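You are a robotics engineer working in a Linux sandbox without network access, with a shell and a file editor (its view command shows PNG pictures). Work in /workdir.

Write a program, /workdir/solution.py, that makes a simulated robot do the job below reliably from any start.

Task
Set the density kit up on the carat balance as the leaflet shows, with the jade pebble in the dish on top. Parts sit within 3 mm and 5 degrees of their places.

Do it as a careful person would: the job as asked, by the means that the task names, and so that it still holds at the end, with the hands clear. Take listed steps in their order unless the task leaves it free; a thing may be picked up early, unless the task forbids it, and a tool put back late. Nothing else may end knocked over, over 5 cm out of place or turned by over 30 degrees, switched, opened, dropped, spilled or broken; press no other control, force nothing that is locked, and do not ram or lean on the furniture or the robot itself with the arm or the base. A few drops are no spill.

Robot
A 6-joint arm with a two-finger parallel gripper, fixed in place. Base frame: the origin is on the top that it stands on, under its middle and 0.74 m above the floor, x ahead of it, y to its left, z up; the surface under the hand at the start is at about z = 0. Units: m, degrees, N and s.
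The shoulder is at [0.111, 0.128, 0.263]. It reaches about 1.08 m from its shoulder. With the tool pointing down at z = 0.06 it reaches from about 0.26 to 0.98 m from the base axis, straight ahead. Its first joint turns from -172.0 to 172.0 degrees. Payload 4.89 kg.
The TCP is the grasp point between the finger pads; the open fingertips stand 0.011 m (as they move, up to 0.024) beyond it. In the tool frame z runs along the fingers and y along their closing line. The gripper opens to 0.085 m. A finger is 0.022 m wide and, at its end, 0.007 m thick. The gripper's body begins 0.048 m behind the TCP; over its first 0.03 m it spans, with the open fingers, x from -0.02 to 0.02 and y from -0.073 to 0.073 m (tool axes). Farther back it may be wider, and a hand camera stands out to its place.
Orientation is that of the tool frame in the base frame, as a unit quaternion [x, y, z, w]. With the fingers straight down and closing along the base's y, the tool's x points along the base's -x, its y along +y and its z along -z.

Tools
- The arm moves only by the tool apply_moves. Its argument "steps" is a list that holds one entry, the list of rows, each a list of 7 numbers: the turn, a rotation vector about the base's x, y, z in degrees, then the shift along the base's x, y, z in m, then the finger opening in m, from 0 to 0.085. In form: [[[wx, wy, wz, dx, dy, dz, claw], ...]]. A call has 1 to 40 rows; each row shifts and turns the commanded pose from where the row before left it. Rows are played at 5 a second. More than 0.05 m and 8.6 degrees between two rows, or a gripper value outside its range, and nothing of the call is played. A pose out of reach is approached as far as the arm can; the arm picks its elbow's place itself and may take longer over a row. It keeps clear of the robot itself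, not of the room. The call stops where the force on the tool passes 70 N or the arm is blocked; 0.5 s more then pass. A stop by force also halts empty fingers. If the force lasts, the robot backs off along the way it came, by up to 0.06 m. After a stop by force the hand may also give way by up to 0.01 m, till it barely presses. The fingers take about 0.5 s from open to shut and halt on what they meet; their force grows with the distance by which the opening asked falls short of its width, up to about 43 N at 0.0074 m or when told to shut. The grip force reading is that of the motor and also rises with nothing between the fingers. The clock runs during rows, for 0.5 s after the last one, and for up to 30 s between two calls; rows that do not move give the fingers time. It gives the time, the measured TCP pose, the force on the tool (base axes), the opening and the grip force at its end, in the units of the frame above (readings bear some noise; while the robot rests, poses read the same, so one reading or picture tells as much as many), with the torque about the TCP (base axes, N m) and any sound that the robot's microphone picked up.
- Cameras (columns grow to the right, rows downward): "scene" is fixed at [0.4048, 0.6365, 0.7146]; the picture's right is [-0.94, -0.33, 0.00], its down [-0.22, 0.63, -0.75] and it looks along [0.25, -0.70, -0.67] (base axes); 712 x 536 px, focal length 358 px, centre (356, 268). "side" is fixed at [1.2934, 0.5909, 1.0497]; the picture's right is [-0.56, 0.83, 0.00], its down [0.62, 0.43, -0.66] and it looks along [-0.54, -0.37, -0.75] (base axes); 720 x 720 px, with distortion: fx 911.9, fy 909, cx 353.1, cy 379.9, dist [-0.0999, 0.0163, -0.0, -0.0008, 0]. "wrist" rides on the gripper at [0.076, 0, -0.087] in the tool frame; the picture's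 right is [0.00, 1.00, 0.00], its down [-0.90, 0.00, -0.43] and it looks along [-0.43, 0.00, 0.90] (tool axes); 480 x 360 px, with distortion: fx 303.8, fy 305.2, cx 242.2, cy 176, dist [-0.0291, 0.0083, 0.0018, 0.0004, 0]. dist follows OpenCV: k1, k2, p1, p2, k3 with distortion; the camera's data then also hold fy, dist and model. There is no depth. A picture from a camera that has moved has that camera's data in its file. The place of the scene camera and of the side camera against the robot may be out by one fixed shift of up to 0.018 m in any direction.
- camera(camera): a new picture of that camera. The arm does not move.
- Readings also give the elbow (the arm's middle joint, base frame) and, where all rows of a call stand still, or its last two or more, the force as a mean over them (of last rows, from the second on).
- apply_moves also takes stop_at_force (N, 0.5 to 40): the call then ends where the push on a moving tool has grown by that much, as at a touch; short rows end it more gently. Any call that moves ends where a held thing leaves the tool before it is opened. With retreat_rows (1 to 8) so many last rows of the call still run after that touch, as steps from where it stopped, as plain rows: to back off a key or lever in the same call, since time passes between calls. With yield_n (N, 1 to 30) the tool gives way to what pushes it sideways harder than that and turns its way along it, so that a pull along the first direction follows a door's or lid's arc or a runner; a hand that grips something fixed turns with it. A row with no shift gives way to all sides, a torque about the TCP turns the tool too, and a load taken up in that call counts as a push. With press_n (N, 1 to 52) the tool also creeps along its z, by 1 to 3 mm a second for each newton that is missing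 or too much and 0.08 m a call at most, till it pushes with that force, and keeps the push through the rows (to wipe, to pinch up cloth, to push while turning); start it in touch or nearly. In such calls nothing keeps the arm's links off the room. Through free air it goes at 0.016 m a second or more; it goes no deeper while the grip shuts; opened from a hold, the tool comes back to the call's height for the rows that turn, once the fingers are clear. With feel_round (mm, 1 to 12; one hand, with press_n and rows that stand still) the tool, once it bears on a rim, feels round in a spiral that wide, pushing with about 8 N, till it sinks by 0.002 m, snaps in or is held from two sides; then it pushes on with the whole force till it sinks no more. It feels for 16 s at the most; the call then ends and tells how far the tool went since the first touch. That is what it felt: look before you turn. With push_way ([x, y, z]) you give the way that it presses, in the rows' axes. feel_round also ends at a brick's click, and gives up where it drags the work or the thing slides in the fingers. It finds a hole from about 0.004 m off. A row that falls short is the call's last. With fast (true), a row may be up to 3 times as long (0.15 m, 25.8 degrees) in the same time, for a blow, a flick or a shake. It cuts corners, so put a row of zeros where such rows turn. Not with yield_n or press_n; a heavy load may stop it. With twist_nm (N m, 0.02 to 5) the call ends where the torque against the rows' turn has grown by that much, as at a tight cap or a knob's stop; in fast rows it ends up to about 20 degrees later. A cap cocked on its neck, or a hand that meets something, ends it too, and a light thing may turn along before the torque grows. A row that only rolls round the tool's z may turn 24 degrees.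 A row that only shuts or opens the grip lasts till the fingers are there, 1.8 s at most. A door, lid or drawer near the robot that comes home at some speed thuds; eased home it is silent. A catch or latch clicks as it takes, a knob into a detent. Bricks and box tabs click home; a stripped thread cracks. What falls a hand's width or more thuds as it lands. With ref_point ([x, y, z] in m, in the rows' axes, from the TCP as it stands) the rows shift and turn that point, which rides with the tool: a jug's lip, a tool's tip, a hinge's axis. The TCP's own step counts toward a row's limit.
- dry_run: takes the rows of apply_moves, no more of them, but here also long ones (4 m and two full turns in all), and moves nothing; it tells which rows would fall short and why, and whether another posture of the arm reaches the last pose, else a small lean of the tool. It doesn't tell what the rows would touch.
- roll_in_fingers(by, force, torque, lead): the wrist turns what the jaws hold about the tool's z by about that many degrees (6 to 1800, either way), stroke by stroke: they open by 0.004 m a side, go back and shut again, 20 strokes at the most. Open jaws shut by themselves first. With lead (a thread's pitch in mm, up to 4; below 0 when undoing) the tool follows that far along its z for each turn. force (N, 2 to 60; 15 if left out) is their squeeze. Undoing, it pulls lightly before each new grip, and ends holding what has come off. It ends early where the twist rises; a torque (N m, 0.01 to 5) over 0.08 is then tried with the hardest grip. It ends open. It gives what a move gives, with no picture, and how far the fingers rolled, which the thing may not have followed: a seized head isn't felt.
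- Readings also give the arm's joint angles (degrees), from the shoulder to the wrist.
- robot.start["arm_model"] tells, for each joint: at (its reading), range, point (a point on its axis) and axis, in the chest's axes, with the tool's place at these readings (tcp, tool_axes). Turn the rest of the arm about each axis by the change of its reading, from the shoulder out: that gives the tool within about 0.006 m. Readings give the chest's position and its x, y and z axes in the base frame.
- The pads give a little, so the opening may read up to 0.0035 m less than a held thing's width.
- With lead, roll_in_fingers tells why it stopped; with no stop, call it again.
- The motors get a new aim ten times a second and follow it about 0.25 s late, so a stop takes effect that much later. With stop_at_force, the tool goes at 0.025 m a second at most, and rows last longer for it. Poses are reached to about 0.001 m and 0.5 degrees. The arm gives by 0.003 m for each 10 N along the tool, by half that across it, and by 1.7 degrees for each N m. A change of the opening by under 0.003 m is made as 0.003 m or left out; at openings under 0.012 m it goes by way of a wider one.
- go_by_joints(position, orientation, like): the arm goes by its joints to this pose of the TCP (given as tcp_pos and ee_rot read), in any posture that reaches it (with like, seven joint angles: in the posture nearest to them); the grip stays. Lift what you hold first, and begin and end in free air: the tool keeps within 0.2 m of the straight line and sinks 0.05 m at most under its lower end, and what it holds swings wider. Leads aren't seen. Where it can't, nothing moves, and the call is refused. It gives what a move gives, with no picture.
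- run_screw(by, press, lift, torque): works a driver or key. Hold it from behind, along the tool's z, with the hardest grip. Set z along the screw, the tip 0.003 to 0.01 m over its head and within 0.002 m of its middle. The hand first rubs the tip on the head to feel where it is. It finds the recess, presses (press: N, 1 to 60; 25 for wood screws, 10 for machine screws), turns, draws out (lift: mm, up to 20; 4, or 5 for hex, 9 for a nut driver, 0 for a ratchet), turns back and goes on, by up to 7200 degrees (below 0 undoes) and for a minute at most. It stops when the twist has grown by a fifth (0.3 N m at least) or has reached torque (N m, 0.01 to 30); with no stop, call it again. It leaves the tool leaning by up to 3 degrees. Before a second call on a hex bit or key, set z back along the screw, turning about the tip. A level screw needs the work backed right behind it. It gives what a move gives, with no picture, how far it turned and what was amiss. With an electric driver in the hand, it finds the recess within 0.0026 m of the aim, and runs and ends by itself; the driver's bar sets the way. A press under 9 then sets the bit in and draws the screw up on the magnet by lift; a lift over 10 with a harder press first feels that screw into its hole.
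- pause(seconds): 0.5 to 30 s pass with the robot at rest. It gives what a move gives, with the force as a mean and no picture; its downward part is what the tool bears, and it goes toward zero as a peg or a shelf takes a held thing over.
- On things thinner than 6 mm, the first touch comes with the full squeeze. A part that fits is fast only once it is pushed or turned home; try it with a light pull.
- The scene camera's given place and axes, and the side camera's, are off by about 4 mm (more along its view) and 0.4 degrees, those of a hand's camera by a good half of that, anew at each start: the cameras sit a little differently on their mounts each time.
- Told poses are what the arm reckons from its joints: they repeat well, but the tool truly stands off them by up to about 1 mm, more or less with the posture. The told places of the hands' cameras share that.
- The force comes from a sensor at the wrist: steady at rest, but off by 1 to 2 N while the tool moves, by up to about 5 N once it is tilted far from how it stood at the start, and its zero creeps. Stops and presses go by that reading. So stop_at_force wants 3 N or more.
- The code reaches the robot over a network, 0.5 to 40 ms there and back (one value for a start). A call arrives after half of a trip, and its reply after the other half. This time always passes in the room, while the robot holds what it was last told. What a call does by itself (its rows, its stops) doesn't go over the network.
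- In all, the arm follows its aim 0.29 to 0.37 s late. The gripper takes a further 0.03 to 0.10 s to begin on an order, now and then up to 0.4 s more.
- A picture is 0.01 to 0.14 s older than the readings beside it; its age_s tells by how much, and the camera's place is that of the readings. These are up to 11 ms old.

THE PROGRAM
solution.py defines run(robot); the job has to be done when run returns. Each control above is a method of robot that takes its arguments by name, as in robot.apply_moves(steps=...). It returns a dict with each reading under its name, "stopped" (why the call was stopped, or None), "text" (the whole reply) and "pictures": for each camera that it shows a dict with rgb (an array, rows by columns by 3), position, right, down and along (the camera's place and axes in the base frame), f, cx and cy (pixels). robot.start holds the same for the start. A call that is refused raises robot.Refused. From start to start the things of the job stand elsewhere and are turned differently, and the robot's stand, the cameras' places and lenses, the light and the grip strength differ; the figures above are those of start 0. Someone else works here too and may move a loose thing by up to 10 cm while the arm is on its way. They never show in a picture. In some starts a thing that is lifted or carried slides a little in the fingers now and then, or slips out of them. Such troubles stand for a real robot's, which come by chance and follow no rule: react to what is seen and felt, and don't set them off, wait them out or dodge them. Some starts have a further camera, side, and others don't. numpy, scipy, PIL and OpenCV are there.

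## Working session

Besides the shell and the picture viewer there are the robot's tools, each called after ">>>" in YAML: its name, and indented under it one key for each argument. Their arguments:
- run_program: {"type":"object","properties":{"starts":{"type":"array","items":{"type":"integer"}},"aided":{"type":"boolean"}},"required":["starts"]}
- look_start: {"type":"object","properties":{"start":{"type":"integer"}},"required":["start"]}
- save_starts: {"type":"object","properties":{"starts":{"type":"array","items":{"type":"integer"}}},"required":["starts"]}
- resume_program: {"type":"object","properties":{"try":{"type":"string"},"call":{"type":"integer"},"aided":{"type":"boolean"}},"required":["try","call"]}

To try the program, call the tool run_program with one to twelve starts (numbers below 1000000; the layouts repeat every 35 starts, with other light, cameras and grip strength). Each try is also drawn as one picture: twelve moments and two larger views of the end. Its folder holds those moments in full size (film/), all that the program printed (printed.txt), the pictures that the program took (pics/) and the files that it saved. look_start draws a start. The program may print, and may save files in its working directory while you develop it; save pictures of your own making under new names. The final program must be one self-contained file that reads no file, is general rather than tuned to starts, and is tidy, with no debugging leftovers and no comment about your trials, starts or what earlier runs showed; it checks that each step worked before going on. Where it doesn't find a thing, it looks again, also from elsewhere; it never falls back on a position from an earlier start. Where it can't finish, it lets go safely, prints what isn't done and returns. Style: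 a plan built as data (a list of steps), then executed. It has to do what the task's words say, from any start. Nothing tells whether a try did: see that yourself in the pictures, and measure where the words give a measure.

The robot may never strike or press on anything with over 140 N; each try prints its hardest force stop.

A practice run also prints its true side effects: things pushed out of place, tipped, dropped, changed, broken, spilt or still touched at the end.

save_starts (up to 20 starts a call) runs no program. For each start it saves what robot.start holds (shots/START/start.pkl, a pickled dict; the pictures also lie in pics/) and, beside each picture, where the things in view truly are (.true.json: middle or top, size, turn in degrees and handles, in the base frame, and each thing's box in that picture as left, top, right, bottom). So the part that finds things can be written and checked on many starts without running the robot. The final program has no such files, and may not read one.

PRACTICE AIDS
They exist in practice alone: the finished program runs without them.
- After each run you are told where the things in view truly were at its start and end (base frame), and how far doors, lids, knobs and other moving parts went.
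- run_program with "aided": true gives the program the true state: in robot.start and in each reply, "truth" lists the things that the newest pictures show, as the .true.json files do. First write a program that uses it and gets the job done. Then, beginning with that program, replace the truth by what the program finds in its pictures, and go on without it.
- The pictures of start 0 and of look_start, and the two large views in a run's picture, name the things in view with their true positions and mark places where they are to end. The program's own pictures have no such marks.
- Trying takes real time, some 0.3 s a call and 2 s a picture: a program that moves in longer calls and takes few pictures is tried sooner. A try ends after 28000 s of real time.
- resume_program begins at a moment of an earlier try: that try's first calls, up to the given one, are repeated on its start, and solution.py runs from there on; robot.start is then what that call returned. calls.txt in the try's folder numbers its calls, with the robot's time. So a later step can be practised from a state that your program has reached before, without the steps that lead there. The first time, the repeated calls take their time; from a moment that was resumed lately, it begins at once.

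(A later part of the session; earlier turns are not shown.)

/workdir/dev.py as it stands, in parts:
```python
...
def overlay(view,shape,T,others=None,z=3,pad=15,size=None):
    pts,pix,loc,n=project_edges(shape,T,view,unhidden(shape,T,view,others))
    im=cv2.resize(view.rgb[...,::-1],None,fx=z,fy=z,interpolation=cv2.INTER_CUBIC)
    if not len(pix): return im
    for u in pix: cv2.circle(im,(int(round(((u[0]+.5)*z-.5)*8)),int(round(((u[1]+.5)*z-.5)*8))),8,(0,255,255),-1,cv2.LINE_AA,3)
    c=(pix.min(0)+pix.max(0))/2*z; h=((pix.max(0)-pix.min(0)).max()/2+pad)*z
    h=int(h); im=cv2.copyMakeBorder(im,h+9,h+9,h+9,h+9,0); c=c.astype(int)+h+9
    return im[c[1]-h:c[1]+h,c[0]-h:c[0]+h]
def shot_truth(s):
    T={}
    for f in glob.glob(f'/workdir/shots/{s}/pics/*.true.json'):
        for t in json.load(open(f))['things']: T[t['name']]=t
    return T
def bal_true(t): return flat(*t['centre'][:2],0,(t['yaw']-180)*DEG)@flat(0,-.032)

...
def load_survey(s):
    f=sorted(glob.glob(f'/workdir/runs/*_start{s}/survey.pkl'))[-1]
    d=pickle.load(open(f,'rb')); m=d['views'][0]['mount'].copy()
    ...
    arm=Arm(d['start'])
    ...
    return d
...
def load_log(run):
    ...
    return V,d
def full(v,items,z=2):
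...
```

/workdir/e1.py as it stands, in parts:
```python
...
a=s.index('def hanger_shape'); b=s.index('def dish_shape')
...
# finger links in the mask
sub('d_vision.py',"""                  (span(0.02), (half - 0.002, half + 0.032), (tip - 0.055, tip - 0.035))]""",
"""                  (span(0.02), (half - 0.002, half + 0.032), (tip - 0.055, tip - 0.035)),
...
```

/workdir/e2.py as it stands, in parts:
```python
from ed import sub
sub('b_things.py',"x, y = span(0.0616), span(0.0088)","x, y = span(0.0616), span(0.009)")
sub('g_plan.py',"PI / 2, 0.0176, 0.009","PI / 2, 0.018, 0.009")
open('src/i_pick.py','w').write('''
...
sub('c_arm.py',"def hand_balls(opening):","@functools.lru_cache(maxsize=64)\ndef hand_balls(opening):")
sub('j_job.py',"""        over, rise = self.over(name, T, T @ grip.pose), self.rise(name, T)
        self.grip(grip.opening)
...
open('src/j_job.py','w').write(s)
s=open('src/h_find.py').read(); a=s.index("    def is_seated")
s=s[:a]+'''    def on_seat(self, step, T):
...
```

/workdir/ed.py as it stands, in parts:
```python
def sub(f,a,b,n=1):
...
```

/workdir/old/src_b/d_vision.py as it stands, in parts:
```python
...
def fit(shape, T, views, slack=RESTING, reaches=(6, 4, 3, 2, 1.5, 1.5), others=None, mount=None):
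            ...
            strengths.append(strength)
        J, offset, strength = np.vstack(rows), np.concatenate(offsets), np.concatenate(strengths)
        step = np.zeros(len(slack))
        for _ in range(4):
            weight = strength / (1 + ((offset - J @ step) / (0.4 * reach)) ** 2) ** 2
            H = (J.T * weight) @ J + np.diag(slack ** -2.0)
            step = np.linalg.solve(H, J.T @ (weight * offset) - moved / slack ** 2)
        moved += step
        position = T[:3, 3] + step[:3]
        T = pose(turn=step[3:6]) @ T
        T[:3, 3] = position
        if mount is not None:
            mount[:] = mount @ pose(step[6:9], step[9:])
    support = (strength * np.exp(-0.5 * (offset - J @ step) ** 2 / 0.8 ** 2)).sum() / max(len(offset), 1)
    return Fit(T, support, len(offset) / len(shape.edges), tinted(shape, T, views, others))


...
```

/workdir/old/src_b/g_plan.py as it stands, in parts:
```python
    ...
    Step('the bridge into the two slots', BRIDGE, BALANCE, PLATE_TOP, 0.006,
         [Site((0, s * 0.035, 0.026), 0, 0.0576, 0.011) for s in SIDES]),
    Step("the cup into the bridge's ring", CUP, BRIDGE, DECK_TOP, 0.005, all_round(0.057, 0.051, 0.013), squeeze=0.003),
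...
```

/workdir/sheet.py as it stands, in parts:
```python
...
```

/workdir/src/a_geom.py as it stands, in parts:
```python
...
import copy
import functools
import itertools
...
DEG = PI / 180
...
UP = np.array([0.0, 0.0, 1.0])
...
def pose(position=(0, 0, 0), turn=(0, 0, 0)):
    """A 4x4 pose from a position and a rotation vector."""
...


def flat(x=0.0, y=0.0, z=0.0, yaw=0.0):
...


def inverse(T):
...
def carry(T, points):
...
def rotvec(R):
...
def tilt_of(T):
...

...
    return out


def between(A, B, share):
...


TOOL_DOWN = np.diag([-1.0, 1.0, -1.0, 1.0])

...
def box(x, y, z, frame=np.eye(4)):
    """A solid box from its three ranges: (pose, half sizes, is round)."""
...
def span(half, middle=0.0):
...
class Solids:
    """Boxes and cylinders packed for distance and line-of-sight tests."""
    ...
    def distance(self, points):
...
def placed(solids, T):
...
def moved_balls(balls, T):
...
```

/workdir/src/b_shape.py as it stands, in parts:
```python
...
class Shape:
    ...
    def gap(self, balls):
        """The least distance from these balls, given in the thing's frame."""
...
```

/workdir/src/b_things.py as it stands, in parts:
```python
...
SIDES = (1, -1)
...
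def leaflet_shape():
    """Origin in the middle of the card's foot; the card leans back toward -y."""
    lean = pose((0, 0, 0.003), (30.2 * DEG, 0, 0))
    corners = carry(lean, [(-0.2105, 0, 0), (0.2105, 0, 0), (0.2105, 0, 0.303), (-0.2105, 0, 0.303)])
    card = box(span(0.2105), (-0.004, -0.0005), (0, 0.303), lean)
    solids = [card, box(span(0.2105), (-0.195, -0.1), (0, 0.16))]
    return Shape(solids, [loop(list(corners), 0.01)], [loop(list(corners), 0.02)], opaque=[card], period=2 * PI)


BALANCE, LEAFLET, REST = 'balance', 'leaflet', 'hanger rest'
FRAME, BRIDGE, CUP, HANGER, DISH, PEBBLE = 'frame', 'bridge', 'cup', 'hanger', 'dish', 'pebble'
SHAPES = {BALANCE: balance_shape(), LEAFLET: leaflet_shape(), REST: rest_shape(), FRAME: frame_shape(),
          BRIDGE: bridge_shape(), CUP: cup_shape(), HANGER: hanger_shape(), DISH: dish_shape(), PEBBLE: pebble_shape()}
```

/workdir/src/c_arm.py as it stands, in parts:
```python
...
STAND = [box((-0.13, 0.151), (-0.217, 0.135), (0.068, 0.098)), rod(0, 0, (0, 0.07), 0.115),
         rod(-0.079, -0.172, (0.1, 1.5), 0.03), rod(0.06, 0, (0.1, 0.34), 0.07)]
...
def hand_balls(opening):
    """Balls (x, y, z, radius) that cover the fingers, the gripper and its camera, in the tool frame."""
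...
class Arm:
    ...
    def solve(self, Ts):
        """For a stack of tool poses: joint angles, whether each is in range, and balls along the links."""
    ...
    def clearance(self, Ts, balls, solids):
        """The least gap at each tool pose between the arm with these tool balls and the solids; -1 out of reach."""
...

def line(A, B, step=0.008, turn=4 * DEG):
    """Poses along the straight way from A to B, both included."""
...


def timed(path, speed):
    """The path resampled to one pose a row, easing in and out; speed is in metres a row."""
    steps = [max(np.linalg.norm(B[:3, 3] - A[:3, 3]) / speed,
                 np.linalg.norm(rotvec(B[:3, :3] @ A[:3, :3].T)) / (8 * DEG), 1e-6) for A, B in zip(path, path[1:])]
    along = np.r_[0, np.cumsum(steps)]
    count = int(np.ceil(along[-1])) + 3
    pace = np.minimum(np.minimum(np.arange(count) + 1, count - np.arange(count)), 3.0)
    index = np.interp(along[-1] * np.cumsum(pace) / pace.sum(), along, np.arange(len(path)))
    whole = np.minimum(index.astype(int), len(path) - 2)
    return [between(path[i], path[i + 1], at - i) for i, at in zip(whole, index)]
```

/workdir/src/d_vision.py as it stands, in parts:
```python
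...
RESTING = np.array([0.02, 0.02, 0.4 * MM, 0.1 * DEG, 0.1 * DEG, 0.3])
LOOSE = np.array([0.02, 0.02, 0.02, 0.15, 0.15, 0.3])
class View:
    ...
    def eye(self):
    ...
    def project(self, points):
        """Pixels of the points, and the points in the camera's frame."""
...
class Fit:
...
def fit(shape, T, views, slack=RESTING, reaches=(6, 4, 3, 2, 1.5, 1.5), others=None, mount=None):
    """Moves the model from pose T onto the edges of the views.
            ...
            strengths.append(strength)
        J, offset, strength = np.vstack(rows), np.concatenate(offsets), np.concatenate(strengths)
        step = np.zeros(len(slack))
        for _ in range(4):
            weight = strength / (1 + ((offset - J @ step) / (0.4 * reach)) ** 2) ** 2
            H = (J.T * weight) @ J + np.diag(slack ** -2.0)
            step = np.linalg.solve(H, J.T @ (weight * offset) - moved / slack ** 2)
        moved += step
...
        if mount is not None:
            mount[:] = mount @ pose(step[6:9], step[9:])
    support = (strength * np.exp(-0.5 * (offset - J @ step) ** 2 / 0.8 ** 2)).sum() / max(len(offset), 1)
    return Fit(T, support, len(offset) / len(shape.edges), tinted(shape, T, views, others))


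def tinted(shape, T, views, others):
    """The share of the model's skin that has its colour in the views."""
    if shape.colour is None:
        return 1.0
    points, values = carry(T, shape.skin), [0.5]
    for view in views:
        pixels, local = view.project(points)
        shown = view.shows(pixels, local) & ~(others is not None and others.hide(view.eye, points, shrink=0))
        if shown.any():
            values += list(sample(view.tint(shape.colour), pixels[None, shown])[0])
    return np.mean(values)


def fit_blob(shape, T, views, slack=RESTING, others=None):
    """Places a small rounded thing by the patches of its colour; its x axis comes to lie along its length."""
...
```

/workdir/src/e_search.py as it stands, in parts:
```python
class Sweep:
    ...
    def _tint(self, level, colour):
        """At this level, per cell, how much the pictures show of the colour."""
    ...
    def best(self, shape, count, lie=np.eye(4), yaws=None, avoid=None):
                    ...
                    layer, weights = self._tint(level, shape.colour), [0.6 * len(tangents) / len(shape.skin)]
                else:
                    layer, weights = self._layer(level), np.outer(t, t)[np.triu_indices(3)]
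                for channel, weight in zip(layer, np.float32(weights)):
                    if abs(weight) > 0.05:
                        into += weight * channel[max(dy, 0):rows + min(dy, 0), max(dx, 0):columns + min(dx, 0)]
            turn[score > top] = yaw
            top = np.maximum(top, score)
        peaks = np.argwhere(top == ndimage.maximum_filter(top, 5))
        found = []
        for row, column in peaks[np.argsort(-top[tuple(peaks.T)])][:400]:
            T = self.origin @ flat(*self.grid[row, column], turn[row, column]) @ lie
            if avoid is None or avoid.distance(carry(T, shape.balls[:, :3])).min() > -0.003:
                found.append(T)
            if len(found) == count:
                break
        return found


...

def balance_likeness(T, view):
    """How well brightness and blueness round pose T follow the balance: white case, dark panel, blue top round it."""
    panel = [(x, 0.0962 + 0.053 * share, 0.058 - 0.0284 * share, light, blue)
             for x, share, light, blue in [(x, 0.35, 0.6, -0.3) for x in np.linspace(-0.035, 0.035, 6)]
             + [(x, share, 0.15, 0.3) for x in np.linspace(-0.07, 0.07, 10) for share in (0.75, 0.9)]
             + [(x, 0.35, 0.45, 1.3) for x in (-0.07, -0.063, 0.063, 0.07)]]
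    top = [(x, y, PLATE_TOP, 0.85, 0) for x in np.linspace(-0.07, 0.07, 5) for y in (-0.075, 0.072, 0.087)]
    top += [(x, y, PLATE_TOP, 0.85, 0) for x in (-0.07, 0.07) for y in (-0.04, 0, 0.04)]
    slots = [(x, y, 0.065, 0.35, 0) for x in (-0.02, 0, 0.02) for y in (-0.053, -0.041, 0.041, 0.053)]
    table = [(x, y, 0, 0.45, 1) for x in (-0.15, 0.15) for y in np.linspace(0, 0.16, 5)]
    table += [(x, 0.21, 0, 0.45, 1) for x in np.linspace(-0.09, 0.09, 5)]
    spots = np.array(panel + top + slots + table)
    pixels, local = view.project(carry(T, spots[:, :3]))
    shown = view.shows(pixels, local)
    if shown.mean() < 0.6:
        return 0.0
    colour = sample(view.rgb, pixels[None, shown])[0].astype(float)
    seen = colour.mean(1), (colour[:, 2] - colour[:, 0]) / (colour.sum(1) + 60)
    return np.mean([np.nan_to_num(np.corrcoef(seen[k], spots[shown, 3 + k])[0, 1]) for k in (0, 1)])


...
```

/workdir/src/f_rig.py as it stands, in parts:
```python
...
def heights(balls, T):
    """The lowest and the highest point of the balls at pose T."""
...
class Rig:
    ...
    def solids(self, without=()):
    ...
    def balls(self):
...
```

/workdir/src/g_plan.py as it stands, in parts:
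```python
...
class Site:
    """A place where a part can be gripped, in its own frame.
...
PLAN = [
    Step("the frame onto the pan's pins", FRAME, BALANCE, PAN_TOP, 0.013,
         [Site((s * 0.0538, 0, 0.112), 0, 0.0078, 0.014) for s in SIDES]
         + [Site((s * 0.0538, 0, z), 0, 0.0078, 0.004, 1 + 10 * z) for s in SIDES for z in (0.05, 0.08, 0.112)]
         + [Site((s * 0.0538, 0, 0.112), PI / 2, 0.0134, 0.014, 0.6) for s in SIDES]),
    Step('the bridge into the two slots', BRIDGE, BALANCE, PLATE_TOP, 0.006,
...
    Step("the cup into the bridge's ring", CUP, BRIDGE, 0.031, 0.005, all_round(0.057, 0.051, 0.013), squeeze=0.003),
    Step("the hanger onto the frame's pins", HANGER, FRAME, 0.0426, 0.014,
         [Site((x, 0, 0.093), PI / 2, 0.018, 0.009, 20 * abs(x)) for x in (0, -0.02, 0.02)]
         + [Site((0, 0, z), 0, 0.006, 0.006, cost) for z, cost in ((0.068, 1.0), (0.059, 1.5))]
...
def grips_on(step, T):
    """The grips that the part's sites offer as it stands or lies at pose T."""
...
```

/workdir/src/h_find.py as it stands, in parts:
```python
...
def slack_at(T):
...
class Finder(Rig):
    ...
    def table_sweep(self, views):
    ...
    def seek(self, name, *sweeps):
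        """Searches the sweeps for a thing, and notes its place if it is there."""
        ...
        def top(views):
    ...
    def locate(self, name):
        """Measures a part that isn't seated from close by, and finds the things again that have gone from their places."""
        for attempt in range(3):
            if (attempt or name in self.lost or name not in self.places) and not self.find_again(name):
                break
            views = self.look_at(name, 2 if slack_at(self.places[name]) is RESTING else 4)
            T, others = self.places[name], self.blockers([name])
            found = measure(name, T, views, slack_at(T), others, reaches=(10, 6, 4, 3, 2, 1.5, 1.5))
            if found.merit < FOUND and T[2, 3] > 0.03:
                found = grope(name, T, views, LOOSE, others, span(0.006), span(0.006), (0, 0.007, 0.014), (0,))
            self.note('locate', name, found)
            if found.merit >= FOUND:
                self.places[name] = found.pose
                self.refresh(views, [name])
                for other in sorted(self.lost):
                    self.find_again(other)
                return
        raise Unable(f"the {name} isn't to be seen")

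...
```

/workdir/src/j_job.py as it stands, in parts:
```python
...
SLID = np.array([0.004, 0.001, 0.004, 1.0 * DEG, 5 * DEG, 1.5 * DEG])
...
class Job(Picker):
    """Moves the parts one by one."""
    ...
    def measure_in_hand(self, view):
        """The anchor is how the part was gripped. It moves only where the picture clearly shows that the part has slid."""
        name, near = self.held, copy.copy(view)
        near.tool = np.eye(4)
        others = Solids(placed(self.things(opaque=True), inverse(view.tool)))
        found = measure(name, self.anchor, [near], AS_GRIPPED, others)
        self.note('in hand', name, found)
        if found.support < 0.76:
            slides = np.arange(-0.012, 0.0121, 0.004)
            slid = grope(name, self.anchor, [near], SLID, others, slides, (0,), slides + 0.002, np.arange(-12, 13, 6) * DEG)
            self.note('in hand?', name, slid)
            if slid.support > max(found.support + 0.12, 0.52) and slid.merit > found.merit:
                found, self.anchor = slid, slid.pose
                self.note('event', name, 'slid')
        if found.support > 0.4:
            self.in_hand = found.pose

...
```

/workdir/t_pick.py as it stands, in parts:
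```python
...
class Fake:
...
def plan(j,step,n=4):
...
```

```bash
cd /workdir && cat > e3.py <<'E'
from ed import sub
sub('g_plan.py',"[Site((0, s * 0.035, 0.026), 0, 0.0576, 0.011) for s in SIDES]),","[Site((0, s * 0.035, 0.026), 0, 0.0576, bite, cost) for s in SIDES for bite, cost in ((0.011, 0), (0.005, 1))]),")
s=open('src/c_arm.py').read(); a=s.index("def line(A"); b=s.index("def timed")
s=s[:a]+'''def line(A, B, step=0.008, turn=4 * DEG):
    """Poses along the straight way from A to B, both included."""
    shift, swing = B[:3, 3] - A[:3, 3], rotvec(B[:3, :3] @ A[:3, :3].T)
    count = int(np.ceil(max(np.linalg.norm(shift) / step, np.linalg.norm(swing) / turn, 1)))
    return [advanced(A, shift * i / count, swing * i / count) for i in range(count + 1)]


'''+s[b:]
open('src/c_arm.py','w').write(s)
s=open('src/a_geom.py').read(); a=s.index("def between"); b=s.index("TOOL_DOWN =")
s=s[:a]+'''def advanced(T, shift, turn):
    """The pose shifted, and turned about its own origin."""
    out = pose(turn=turn) @ T
    out[:3, 3] = T[:3, 3] + shift
    return out


def between(A, B, share):
    return advanced(A, share * (B - A)[:3, 3], share * rotvec(B[:3, :3] @ A[:3, :3].T))


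'''+s[b:]
open('src/a_geom.py','w').write(s)
sub('d_vision.py',"""        position = T[:3, 3] + step[:3]
        T = pose(turn=step[3:6]) @ T
        T[:3, 3] = position
""","""        T = advanced(T, step[:3], step[3:6])
""")
E
grep -q "def advanced" src/a_geom.py || python3 e3.py; python3 t_pick.py | cut -c1-170 | grep -E "bridge|pebble|tilt 94|tilt 180"; ./build.sh x_debug.py; python3 -c "import solution"
```

```text
hanger tilt 94 |w0.006 z0.064 lean 15>15 t94 [ 0.85 -0.09] |w0.006 z0.072 lean 30>64 t0 [ 0.81 -0.06] |w0.018 z0.109 lean 0>0 seat 11.0s
pebble tilt 0 |w0.024 z0.028 lean 15>14 seat 7.6s
bridge tilt 0 |w0.0576 z0.035 lean 0>0 seat 0.8s
bridge tilt 0 |w0.0576 z0.035 lean 0>0 seat 0.6s
bridge tilt 180 |w0.0576 z0.011 lean 45>45 t90 [0.87 0.07] |w0.0576 z0.032 lean 45>45 seat 5.7s
bridge tilt 180 |w0.0576 z0.011 lean 45>45 t90 [0.8  0.04] |w0.0576 z0.032 lean 45>45 seat 7.0s
bridge tilt 90 |w0.0576 z0.032 lean 45>45 seat 0.8s
bridge tilt 90 |w0.0576 z0.032 lean 45>45 seat 0.8s
bridge tilt 90 NONE 0.0s
bridge tilt 90 NONE 0.0s
hanger tilt 94 |w0.006 z0.072 lean 30>64 t0 [0.42 0.02] |w0.018 z0.109 lean 0>0 seat 3.5s
hanger tilt 94 |w0.006 z0.076 lean 45>50 t0 [0.81 0.03] |w0.018 z0.109 lean 0>0 seat 6.2s
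dish tilt 180 |w0.026 z-0.013 lean 60>45 t75 [0.87 0.07] |w0.0458 z0.030 lean 0>0 seat 19.0s
dish tilt 180 |w0.026 z-0.013 lean 60>45 t75 [0.87 0.07] |w0.0458 z0.030 lean 0>0 seat 17.8s
pebble tilt 0 |w0.024 z0.028 lean 0>1 seat 8.2s
pebble tilt 0 |w0.024 z0.028 lean 0>1 seat 10.3s
```

>>> run_program:
  starts: [13,14,30,17]

```text
start 13: the program ran to its end; ended at 723 s after 320 calls; force stops 0; side effects: none; picture: runs/015_start13/film.png
truly, at the start (base frame, m): weighing frame middle [0.825, -0.062, 0.072], turned 167.0 degrees; beaker bridge middle [0.778, 0.023, 0.018], turned 108.0 degrees; density cup middle [0.932, 0.117, 0.035], turned 163.0 degrees; basket hanger middle [0.223, -0.183, 0.012], turned -101.0 degrees; weighing dish middle [0.416, 0.107, 0.011], turned 109.0 degrees; jade pebble middle [0.392, -0.027, 0.008], turned -140.0 degrees; hanger rest middle [0.386, -0.217, 0.056], turned 172.0 degrees; carat balance middle [0.6, -0.033, 0.04], turned 180.0 degrees; leaflet middle [0.686, -0.364, 0.133], turned -175.0 degrees
truly, at the end (base frame, m): weighing frame middle [0.6, -0.065, 0.138], turned -179.0 degrees; beaker bridge middle [0.6, -0.065, 0.08], turned -180.0 degrees; density cup middle [0.599, -0.065, 0.128], turned 136.0 degrees; basket hanger middle [0.6, -0.065, 0.162], turned 1.0 degrees; weighing dish middle [0.6, -0.064, 0.218], turned 87.0 degrees; jade pebble middle [0.597, -0.067, 0.228], turned -95.0 degrees; carat balance middle [0.6, -0.032, 0.04], turned -180.0 degrees; hanger rest middle [0.386, -0.217, 0.056], turned 172.0 degrees; leaflet middle [0.686, -0.364, 0.133], turned -175.0 degrees
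[31|82] event bridge slid
[52|145] event hanger at [ 0. 19. 64.] w0.006 o0.032 lean 15 cost 1.0 regrasp 94
[56|158] event hanger slid
[57|160] event hanger slid
[61|175] event hanger at [ 0. 19. 72.] w0.006 o0.032 lean 30 cost 1.0 regrasp 0
[71|216] event hanger slid
[73|220] event hanger slid
The density kit is set up, with the pebble in the dish.

start 14: the program ran to its end; ended at 656 s after 295 calls; force stops 0; side effects: none; picture: runs/015_start14/film.png
truly, at the start (base frame, m): weighing frame middle [0.785, -0.053, 0.072], turned 148.0 degrees; beaker bridge middle [0.722, 0.063, 0.018], turned 7.0 degrees; density cup middle [0.94, 0.184, 0.035], turned -172.0 degrees; basket hanger middle [0.325, -0.108, 0.012], turned -178.0 degrees; weighing dish middle [0.389, 0.195, 0.011], turned 12.0 degrees; jade pebble middle [0.281, 0.16, 0.008], turned -168.0 degrees; carat balance middle [0.55, 0.017, 0.04], turned 180.0 degrees; hanger rest middle [0.293, 0.004, 0.056], turned -176.0 degrees; leaflet middle [0.661, -0.254, 0.133], turned -180.0 degrees
truly, at the end (base frame, m): weighing frame middle [0.55, -0.015, 0.138], turned 180.0 degrees; beaker bridge middle [0.55, -0.015, 0.08], turned 0.0 degrees; density cup middle [0.55, -0.014, 0.128], turned 159.0 degrees; basket hanger middle [0.55, -0.015, 0.162], turned 180.0 degrees; weighing dish middle [0.55, -0.016, 0.218], turned -12.0 degrees; jade pebble middle [0.545, -0.018, 0.228], turned -152.0 degrees; carat balance middle [0.55, 0.017, 0.04], turned -180.0 degrees; leaflet middle [0.661, -0.254, 0.133], turned -180.0 degrees; hanger rest middle [0.293, 0.004, 0.056], turned -176.0 degrees
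[52|146] event hanger at [ 0. 17. 76.] w0.006 o0.032 lean 45 cost 1.0 regrasp 0
The density kit is set up, with the pebble in the dish.

start 30: the program ran to its end; ended at 329 s after 147 calls; force stops 0; side effects: none; picture: runs/015_start30/film.png
truly, at the start (base frame, m): weighing frame middle [0.632, -0.491, 0.072], turned 130.0 degrees; beaker bridge middle [0.792, -0.324, 0.018], turned -120.0 degrees; density cup middle [0.716, -0.57, 0.035], turned 98.0 degrees; basket hanger middle [0.225, -0.157, 0.043], turned -175.0 degrees; weighing dish middle [0.466, -0.099, 0.011], turned -26.0 degrees; jade pebble middle [0.422, 0.039, 0.008], turned -164.0 degrees; hanger rest middle [0.289, -0.138, 0.056], turned 147.0 degrees; carat balance middle [0.507, -0.27, 0.04], turned 135.0 degrees
truly, at the end (base frame, m): weighing frame middle [0.484, -0.293, 0.138], turned 135.0 degrees; beaker bridge middle [0.485, -0.293, 0.08], turned 135.0 degrees; density cup middle [0.484, -0.293, 0.128], turned 105.0 degrees; basket hanger middle [0.225, -0.157, 0.043], turned -175.0 degrees; weighing dish middle [0.466, -0.099, 0.011], turned -26.0 degrees; jade pebble middle [0.422, 0.039, 0.008], turned -164.0 degrees; leaflet middle [0.389, -0.538, 0.133], turned 137.0 degrees; carat balance middle [0.507, -0.27, 0.04], turned 135.0 degrees; hanger rest middle [0.289, -0.138, 0.056], turned 147.0 degrees
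Stopped: there is no room to grip the hanger.
Not done: put the hanger onto the frame's pins.
Not done: put the dish onto the hanger's pin.
Not done: put the pebble into the dish.

start 17: the program ran to its end; ended at 535 s after 231 calls; force stops 0; side effects: none; picture: runs/015_start17/film.png
truly, at the start (base frame, m): weighing frame middle [0.782, 0.13, 0.072], turned -163.0 degrees; beaker bridge middle [0.777, 0.245, 0.018], turned 156.0 degrees; density cup middle [0.938, 0.033, 0.035], turned -71.0 degrees; basket hanger middle [0.439, 0.057, 0.065], turned -86.0 degrees; weighing dish middle [0.552, 0.304, 0.011], turned 152.0 degrees; jade pebble middle [0.281, 0.238, 0.008], turned -118.0 degrees; hanger rest middle [0.375, 0.067, 0.056], turned -163.0 degrees; carat balance middle [0.6, 0.117, 0.04], turned 180.0 degrees
truly, at the end (base frame, m): weighing frame middle [0.6, 0.085, 0.138], turned -180.0 degrees; beaker bridge middle [0.6, 0.085, 0.08], turned -180.0 degrees; density cup middle [0.601, 0.085, 0.128], turned -72.0 degrees; basket hanger middle [0.439, 0.057, 0.065], turned -86.0 degrees; weighing dish middle [0.552, 0.304, 0.011], turned 152.0 degrees; jade pebble middle [0.281, 0.238, 0.008], turned -118.0 degrees; hanger rest middle [0.375, 0.067, 0.056], turned -163.0 degrees; sample bag middle [0.155, -0.237, 0.01], turned 174.0 degrees
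the cup can't be seen in the same place any more; trying again
[46|119] trouble cup 
Stopped: the hanger isn't to be seen.
Not done: put the hanger onto the frame's pins.
Not done: put the dish onto the hanger's pin.
Not done: put the pebble into the dish.
```

```bash
cd /workdir && for s in 30 17; do grep -E "hanger" runs/015_start$s/notes.txt | sed 's/  */ /g' | cut -c1-120; done; cat > t1.py <<'E'
from dev import *
V,d=load_log('015_start30'); ims=[full(v,[(n,V[-1].places[n]) for n in (HANGER,REST)],2) for v in V[-3:]]
V,d=load_log('015_start17'); print(len(V))
P=V[-1].places; c=np.array([.42,.06,.05])
sc=sorted(range(len(V)),key=lambda i:np.linalg.norm(V[i].project(c[None])[0][0]-(240,150))+300*np.linalg.norm(V[i].eye-c))
print(sc[:6])
ims+=[full(V[i],[(n,P[n]) for n in (HANGER,REST) if n in P],2) for i in sc[:3]]
ims=[cv2.resize(i,(640,480),interpolation=cv2.INTER_AREA) for i in ims]
cv2.imwrite('v/a.png',np.vstack([np.hstack(ims[:3]),np.hstack(ims[3:])]))
E
python3 t1.py
```

```text
[8|19] seek hanger rest s0.85 n2.5 c0.9 [ 289.4 -138.8 -2. ] y-33.5 t0.1
[8|19] seek hanger s0.78 n1.3 c0.5 [ 394.9 -531.7 50.7] y136.9 t123.9
[52|144] locate hanger s0.90 n0.5 c0.5 d[-2. 1.3 0.1] r[-0.2 0.1 -0. ]
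[8|19] seek hanger rest s0.76 n2.7 c0.8 [375.5 67.8 1.2] y17.0 t0.1
[8|19] seek hanger s0.64 n1.0 c0.5 [ 730.1 -201. 53.6] y-179.8 t123.1
[14|31] seek hanger s0.64 n2.0 c0.5 [ 657. -200.6 54.3] y179.2 t123.6
[69|185] locate hanger s0.69 n0.6 c0.5 d[ 6.8 28.3 30.8] r[-26.1 -0.3 1. ]
[73|193] seek hanger s0.53 n0.8 c0.5 [ 592.8 -213.7 16.6] y179.0 t94.6
[79|205] seek hanger s0.35 n2.3 c0.5 [433.9 90.4 11.1] y94.2 t3.3
[85|217] seek hanger s0.25 n4.3 c0.5 [447. 97.7 76.5] y-88.5 t62.0
[91|229] seek hanger s0.42 n0.4 c0.5 [ 590.4 -218. 20.2] y174.5 t101.1
92
[5, 79, 4, 3, 30, 78]
```

View /workdir/v/a.png

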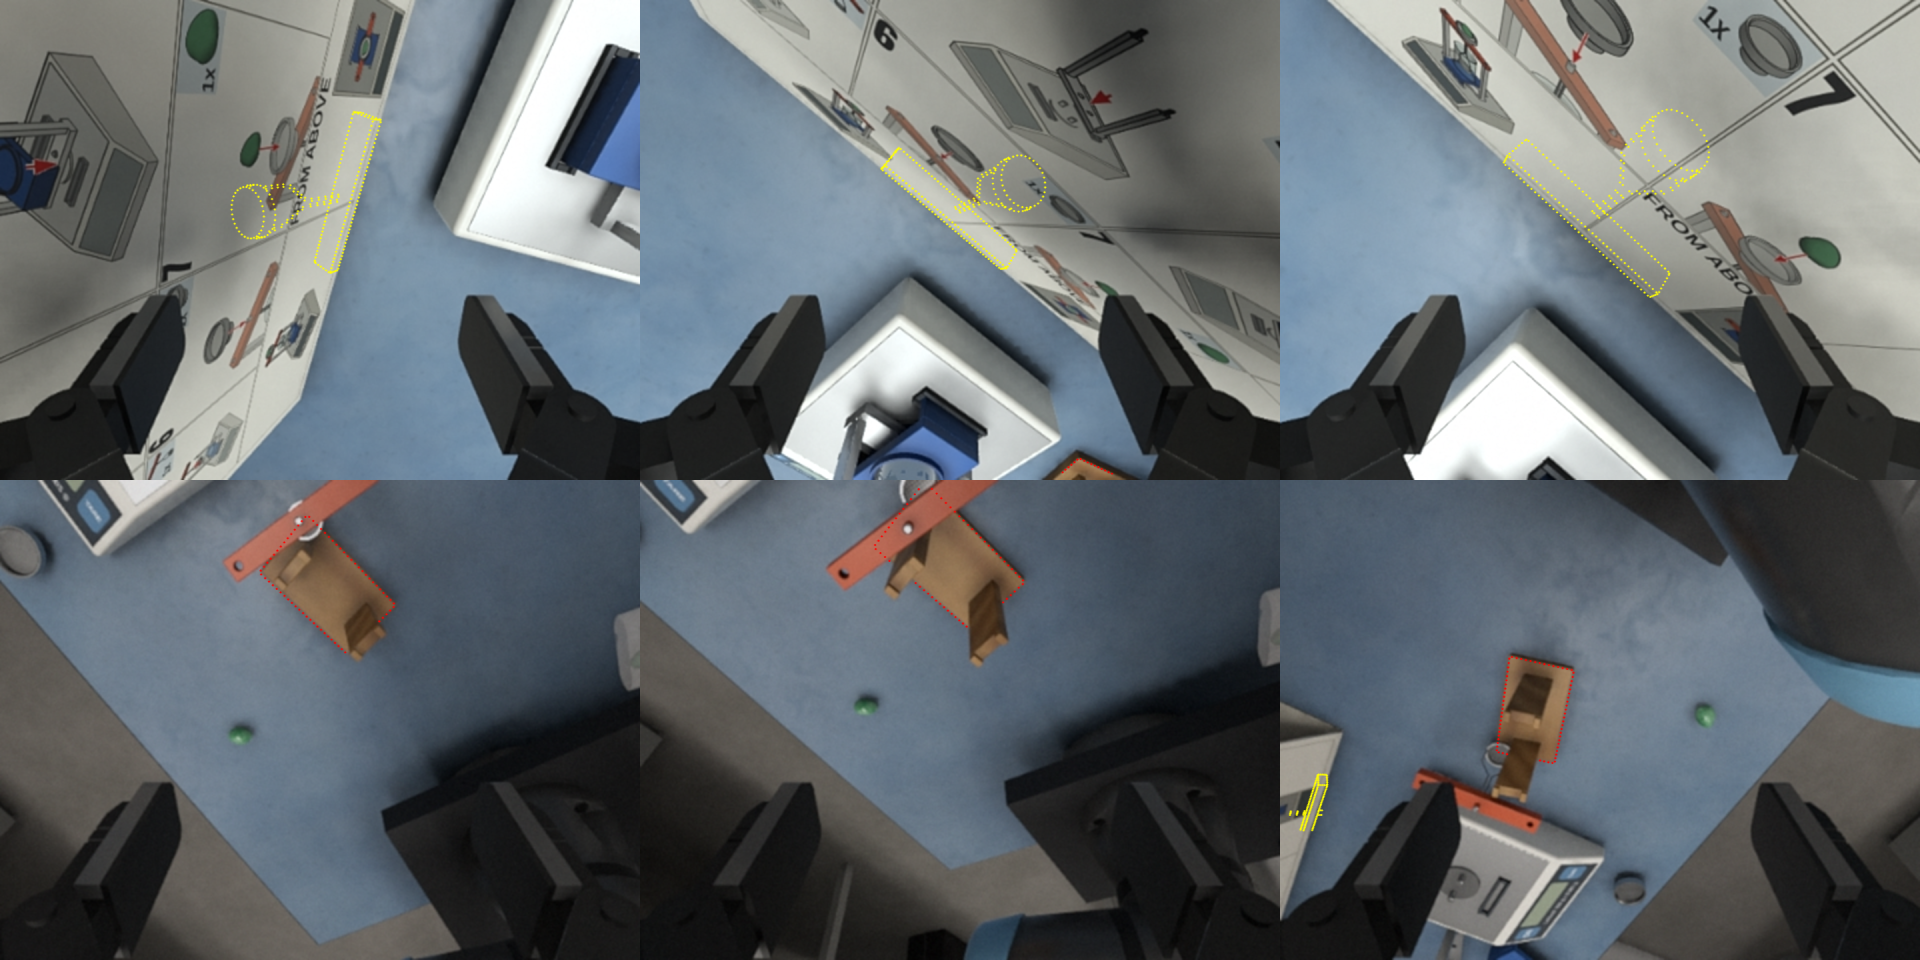

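```bash
cd /workdir && cat > e4.py <<'E'
from ed import sub
sub('b_things.py',"solids = [card, box(span(0.2105), (-0.195, -0.1), (0, 0.16))]","solids = [box(span(0.2105), (-0.05, -0.0005), (0, 0.303), lean), box(span(0.2105), (-0.195, -0.06), (0, 0.12))]")
s=open('src/e_search.py').read(); a=s.index("        found = []\n        for row, column in peaks"); b=s.index("def balance_likeness")
s=s[:a]+'''        peaks = peaks[np.argsort(-top[tuple(peaks.T)])][:400]
        poses = (self.origin @ flat(*self.grid[row, column], turn[row, column]) @ lie for row, column in peaks)
        return list(itertools.islice((T for T in poses if avoid is None or overlap(shape, T, avoid) < 0.02), count))

    def patches(self, colour, avoid, count=2):
        """Poses on the strongest patches of the colour at any height, with x along their length."""
        volume = np.concatenate([self._tint(level, colour) for level in range(round(0.24 / self.cell))])
        points = carry(self.origin, self.grid + UP * self.cell * np.arange(len(volume))[:, None, None, None])
        likely = volume > 0.25
        volume[likely] *= avoid.distance(points[likely]) > 0.003
        for _ in range(count):
            peak = np.unravel_index(np.argmax(ndimage.uniform_filter(volume, 3)), volume.shape)
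            if volume[peak] > 0.35:
                labels = ndimage.label(volume > 0.7 * volume[peak], np.ones((3, 3, 3)))[0]
                patch = points[labels == labels[peak]]
                length = np.linalg.svd(patch - patch.mean(0), full_matrices=False)[2][0]
                yield flat(*patch.mean(0), np.arctan2(length[1], length[0])) @ pose(turn=(0, -np.arcsin(length[2]), 0))
                volume[np.linalg.norm(points - patch.mean(0), axis=3) < 0.07] = 0


def overlap(shape, T, solids):
    """How deep the thing at T reaches into the solids or the table."""
    centres, radii = carry(T, shape.balls[:, :3]), shape.balls[:, 3]
    return (radii - np.minimum(solids.distance(centres), centres[:, 2])).max()


def measure(name, T, views, slack=RESTING, others=None, **options):
    if name == PEBBLE:
        return fit_blob(SHAPES[name], T, views, slack, others)
    return fit(SHAPES[name], T, views, slack, others=others, **options)


def best_of(fits):
    return max(fits, key=lambda found: found.merit, default=Fit(np.eye(4), 0.0, 0.0))


def grope(name, starts, views, slack, others):
    """The best fit from many starting poses."""
    rough = sorted((measure(name, T, views, slack, others, reaches=(8, 4, 2)) for T in starts), key=lambda found: -found.merit)
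    return best_of(measure(name, found.pose, views, slack, others) for found in rough[:4])


def around(T, xs, ys, zs, tips=(0,)):
    """Poses round T: shifted along the axes, and tipped about the y axis."""
    return [pose((x, y, z), (0, tip, 0)) @ T for x, y, z, tip in itertools.product(xs, ys, zs, tips)]


def candidates(name, sweep, others, avoid, yaws):
    """Batches of fits of the thing in the sweep: upright, then by its colour alone, then lying in other ways."""
    shape, views = SHAPES[name], sweep.views
    for lie in shape.lies:
        guesses = sweep.best(shape, 4, lie, yaws, avoid)
        yield [measure(name, T, views, RESTING, others) for T in guesses]
        if name not in (LEAFLET, REST):
            fits = [measure(name, T, views, LOOSE, others, reaches=(10, 8, 6, 4, 3, 2, 1.5)) for T in guesses]
            yield [dataclasses.replace(found, support=found.support - 0.05) for found in fits]
        if name in (HANGER, PEBBLE) and lie is shape.lies[0]:
            rolls, shifts = (np.arange(24) * 15 * DEG, (-0.02, 0, 0.02)) if name == HANGER else ((0,), (0,))
            for patch in sweep.patches(shape.colour, avoid):
                patch = patch if name == HANGER else flat(*patch[:3, 3])
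                starts = [patch @ pose((x, 0, 0), (roll, 0, 0)) @ pose(-shape.skin.mean(0)) for roll in rolls for x in shifts]
                yield [grope(name, [T for T in starts if overlap(shape, T, avoid) < 0.025], views, LOOSE, others)]


def search(name, sweep, others, avoid, yaws=None):
    """The best fit of the thing anywhere in the sweep that doesn't reach into the solids to avoid."""
    best = best_of([])
    for fits in candidates(name, sweep, others, avoid, yaws):
        best = best_of([best] + [found for found in fits if name == LEAFLET or overlap(SHAPES[name], found.pose, avoid) < 0.008])
        if best.merit > 0.6:
            break
    return best


'''+s[b:]
s=s.replace("        peaks = np.argwhere(top == ndimage.maximum_filter(top, 5))\n","        peaks = np.argwhere(top == ndimage.maximum_filter(top, 5))\n")
s=s.replace("if avoid is None or overlap(shape, T, avoid) < 0.02)","if avoid is None or shape is SHAPES[LEAFLET] or overlap(shape, T, avoid) < 0.02)")
open('src/e_search.py','w').write(s)
sub('a_geom.py',"import functools","import dataclasses\nimport functools")
sub('h_find.py',"grope(name, T, views, LOOSE, others, span(0.006), span(0.006), (0, 0.007, 0.014), (0,))","grope(name, around(T, span(0.006), span(0.006), (0, 0.007, 0.014)), views, LOOSE, others)")
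sub('j_job.py',"grope(name, self.anchor, [near], SLID, others, slides, (0,), slides + 0.002, np.arange(-12, 13, 6) * DEG)","grope(name, around(self.anchor, slides, (0,), slides + 0.002, np.arange(-12, 13, 6) * DEG), [near], SLID, others)")
sub('d_vision.py',"points, values = carry(T, shape.skin), [0.5]","points, values = carry(T, shape.skin), [0.3]")
sub('g_plan.py',"for x in (0, -0.02, 0.02)]","for x in (0, -0.02, 0.02, -0.034, 0.034)]")
E
python3 e4.py
# leaflet solid stays above the table, so no special case is needed
python3 - <<'E'
import sys; sys.path.insert(0,'/workdir')
from ed import sub
sub('b_things.py',"solids = [box(span(0.2105), (-0.05, -0.0005), (0, 0.303), lean), box(span(0.2105), (-0.195, -0.06), (0, 0.12))]","solids = [card, box(span(0.2105), (-0.03, -0.0005), (0.02, 0.303), lean), box(span(0.2105), (-0.195, -0.06), (0, 0.1))]")
sub('e_search.py',"shape is SHAPES[LEAFLET] or ","")
sub('e_search.py',"name == LEAFLET or ","")
E
cat t_det.py | head -30; cat > t_seek.py <<'E'
from t_pick import *
def survey_of(run):
    V,d=load_log(run); m=V[-1].mount; P=V[-1].places
    for v in V: v.mount=m
    return V[:9],P[BALANCE]
for run in sys.argv[1:]:
    s=int(run.split('start')[1])
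    if os.path.exists(f'runs/{run}/log.pkl'): views,B=survey_of(run)
    else:
        d=load_survey(s); views=d['views']; B=fit(SHAPES[BALANCE],bal_true(shot_truth(s)['carat balance']),views).pose
    j=Job(Fake(s)); j.bench=j.places[BALANCE]=B; sw=j.table_sweep(views); t0=time.time(); o=[]
    j.note=lambda w,n,f:o.append(f'{n[:4]} {f.merit:.2f}'+(f' z{f.pose[2,3]*1000:.0f} t{tilt_of(f.pose)/DEG:.0f}' if slack_at(f.pose) is LOOSE else ''))
    for n in (LEAFLET, REST, BRIDGE, HANGER, FRAME, PEBBLE, DISH, CUP): j.seek(n,sw)
    tr=shot_truth(s); names={FRAME:'weighing frame',BRIDGE:'beaker bridge',CUP:'density cup',HANGER:'basket hanger',DISH:'weighing dish',PEBBLE:'jade pebble'}
    err=[round(1000*np.linalg.norm((carry(j.places[n],SHAPES[n].middle)-tr[t]['centre'])[:2])) if n in j.places and t in tr else None for n,t in names.items()]
    print(s,', '.join(o),err,f'{time.time()-t0:.0f}s',flush=True)
    if HANGER in j.places and os.environ.get('PLAN'):
        j.seated=[FRAME,BRIDGE,CUP]
        for st in PLAN[:3]: j.places[st.part]=j.places[st.onto]@flat(z=st.height)
        plan(j,PLAN[3])
E
PLAN=1 python3 t_seek.py 015_start30 015_start17 015_start13 015_start14
```

```text
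from dev import *
TN={FRAME:'weighing frame',BRIDGE:'beaker bridge',CUP:'density cup',HANGER:'basket hanger',DISH:'weighing dish',PEBBLE:'jade pebble',REST:'hanger rest',LEAFLET:'leaflet',BALANCE:'carat balance'}
MID={FRAME:(0,0,.072),BRIDGE:(0,0,.018),CUP:(0,0,.035),HANGER:(0,0,.053),DISH:(0,0,.011),PEBBLE:(0,0,.008),REST:(0,0,.056),LEAFLET:(0,-.0965,.133),BALANCE:(0,.032,.04)}
if __name__=='__main__':
  for s in map(int,sys.argv[1:]):
    d=load_survey(s); tr=shot_truth(s); V=d['views']; m=d['mount']
    t0=time.time(); sh=SHAPES[BALANCE]
    g=Sweep(V,d['T'],(-0.2,0.2),(-0.2,0.25),0.005).best(sh,1,yaws=np.arange(-3,3.1,1.5)*DEG)[0]
    f=fit(sh,fit(sh,g,V).pose,V,RESTING,(6,6,4,3,2,1.5,1.5),mount=m); B=f.pose
    print('==',s,end='')
    places={BALANCE:B}
    sw=Sweep(V,B,(-0.6,0.6),(-0.33,0.28),0.005)
    for name in (LEAFLET,REST,BRIDGE,HANGER,FRAME,PEBBLE,DISH,CUP):
        avoid=Solids(STAND+[x for n,T in places.items() for x in placed(SHAPES[n].solids,T)])
        others=Solids(STAND+[x for n,T in places.items() for x in placed(SHAPES[n].blockers,T)])
        b=search(name,sw,others,avoid,yaws=np.arange(-20,21,1.2)*DEG if name==LEAFLET else None)
        e=np.linalg.norm(carry(b.pose,MID[name])-tr[TN[name]]['centre'])*1000 if TN[name] in tr else -1
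        print(f' {name[-4:]} {b.merit:.2f} e{e:.0f}'+(f' tilt{tilt_of(b.pose)/DEG:.0f}' if tilt_of(b.pose)>.02 else '')+(f" y{wrap(2*(yaw_of(b.pose)-tr[TN[name]]['yaw']*DEG))/2/DEG:.0f}" if name==PEBBLE else ''),end=' |')
        places[name]=b.pose
    print('%.0fs'%(time.time()-t0))
30 leaf 0.74, hang 0.74, brid 0.62, hang 0.67 z11 t55, fram 0.70, pebb 0.83, dish 0.64, cup 0.71 [1, 1, 2, 1, 2, 2] 13s
hanger tilt 55 NONE 0.9s
17 leaf 0.71, hang 0.66, brid 0.59, hang 0.65 z13 t0, fram 0.69, pebb 0.79, dish 0.60, cup 0.65 [1, 1, 0, 0, 1, 2] 12s
hanger tilt 0 |w0.018 z0.109 lean 0>0 seat 2.4s
13 leaf 0.73, hang 0.76, brid 0.64, hang 0.71 z14 t94, fram 0.74, pebb 0.85, dish 0.67, cup 0.71 [2, 1, 1, 2, 1, 2] 9s
hanger tilt 94 |w0.006 z0.064 lean 15>15 t94 [ 0.85 -0.09] |w0.006 z0.072 lean 30>64 t0 [ 0.81 -0.06] |w0.018 z0.109 lean 0>0 seat 11.7s
14 leaf 0.75, hang 0.77, brid 0.65, hang 0.72 z16 t94, fram 0.74, pebb 0.85, dish 0.66, cup 0.77 [1, 1, 0, 1, 1, 1] 9s
hanger tilt 94 |w0.006 z0.076 lean 45>49 t0 [0.76 0.13] |w0.018 z0.109 lean 0>0 seat 8.5s
```

```bash
cd /workdir && cat > t1.py <<'E'
from t_pick import *
V,d=load_log('015_start30'); m=V[-1].mount
for v in V: v.mount=m
j=Job(Fake(30)); j.bench=j.places[BALANCE]=V[-1].places[BALANCE]; sw=j.table_sweep(V[:9])
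for n in (LEAFLET, REST, HANGER): j.seek(n,sw)
pickle.dump(j.places,open('v/p30.pkl','wb'))
T=j.places[HANGER]; print(T.round(3)); print((inverse(j.places[REST])@T).round(3))
c=carry(T,(0,0,.05))
sc=sorted(range(len(V)),key=lambda i:np.linalg.norm(V[i].project(c[None])[0][0]-(240,150))+300*np.linalg.norm(V[i].eye-c))
ims=[cv2.resize(overlay(V[i],SHAPES[HANGER],T,z=5,pad=40),(600,600),interpolation=cv2.INTER_AREA) for i in sc[:3]]
cv2.imwrite('v/a.png',np.hstack(ims))
solids={n:Solids(placed(SHAPES[n].solids,P)) for n,P in j.places.items() if n!=HANGER}; solids['stand']=Solids(STAND)
rows=[]
for g in grips_on(PLAN[3],T):
    tool=T@g.pose; b=moved_balls(g.hand,tool)
    gaps={n[-4:]:round(1000*(s.distance(b[:,:3])-b[:,3]).min()) for n,s in solids.items() if n in (REST,'stand')}
    gaps['own']=round(1000*SHAPES[HANGER].gap(moved_balls(hand_balls(g.opening),g.pose))); gaps['tab']=round(1000*heights(g.hand,tool)[0])
    rows.append((min(gaps.values()),g.width,round(g.opening,3),(g.pose[:3,3]*1000).round(),round(np.arccos(-tool[2,2])/DEG),gaps,bool(j.arm.solve(tool[None])[1][0]),j.arm.clearance([tool],g.hand,solids['stand']).round(3)))
for r in sorted(rows,key=lambda r:-r[0])[:10]: print(*r)
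E
python3 t1.py
```

```text
[[-0.576  0.093  0.812  0.182]
 [-0.05  -0.996  0.079 -0.162]
 [ 0.816  0.005  0.578  0.011]
 [ 0.     0.     0.     1.   ]]
[[-0.45   0.627  0.636 -0.077]
 [-0.358 -0.779  0.514 -0.078]
 [ 0.818  0.004  0.575  0.013]
 [ 0.     0.     0.     1.   ]]
2 0.018 0.03 [50.  0. 92.] 45 {'rest': 2, 'tand': 27, 'own': 6, 'tab': 80} False [-1.]
0 0.018 0.03 [48.  0. 99.] 15 {'rest': 0, 'tand': 62, 'own': 6, 'tab': 81} False [-1.]
0 0.018 0.03 [49.  0. 96.] 30 {'rest': 0, 'tand': 53, 'own': 6, 'tab': 81} False [-1.]
0 0.018 0.03 [49.  0. 96.] 30 {'rest': 0, 'tand': 29, 'own': 6, 'tab': 81} False [-1.]
0 0.018 0.03 [48.  0. 99.] 15 {'rest': 0, 'tand': 60, 'own': 6, 'tab': 81} False [-1.]
-1 0.018 0.03 [ 47.   0. 102.] 0 {'rest': -1, 'tand': 71, 'own': 6, 'tab': 83} False [-1.]
-1 0.018 0.03 [ 47.   0. 102.] 0 {'rest': -1, 'tand': 71, 'own': 6, 'tab': 83} False [-1.]
-3 0.018 0.03 [36.  0. 92.] 45 {'rest': -3, 'tand': 15, 'own': 5, 'tab': 69} False [-1.]
-3 0.018 0.03 [ 45.   0. 104.] 15 {'rest': -3, 'tand': 72, 'own': 6, 'tab': 81} True [0.023]
-3 0.018 0.044 [49.  0. 96.] 30 {'rest': -3, 'tand': 53, 'own': 13, 'tab': 81} False [-1.]
```

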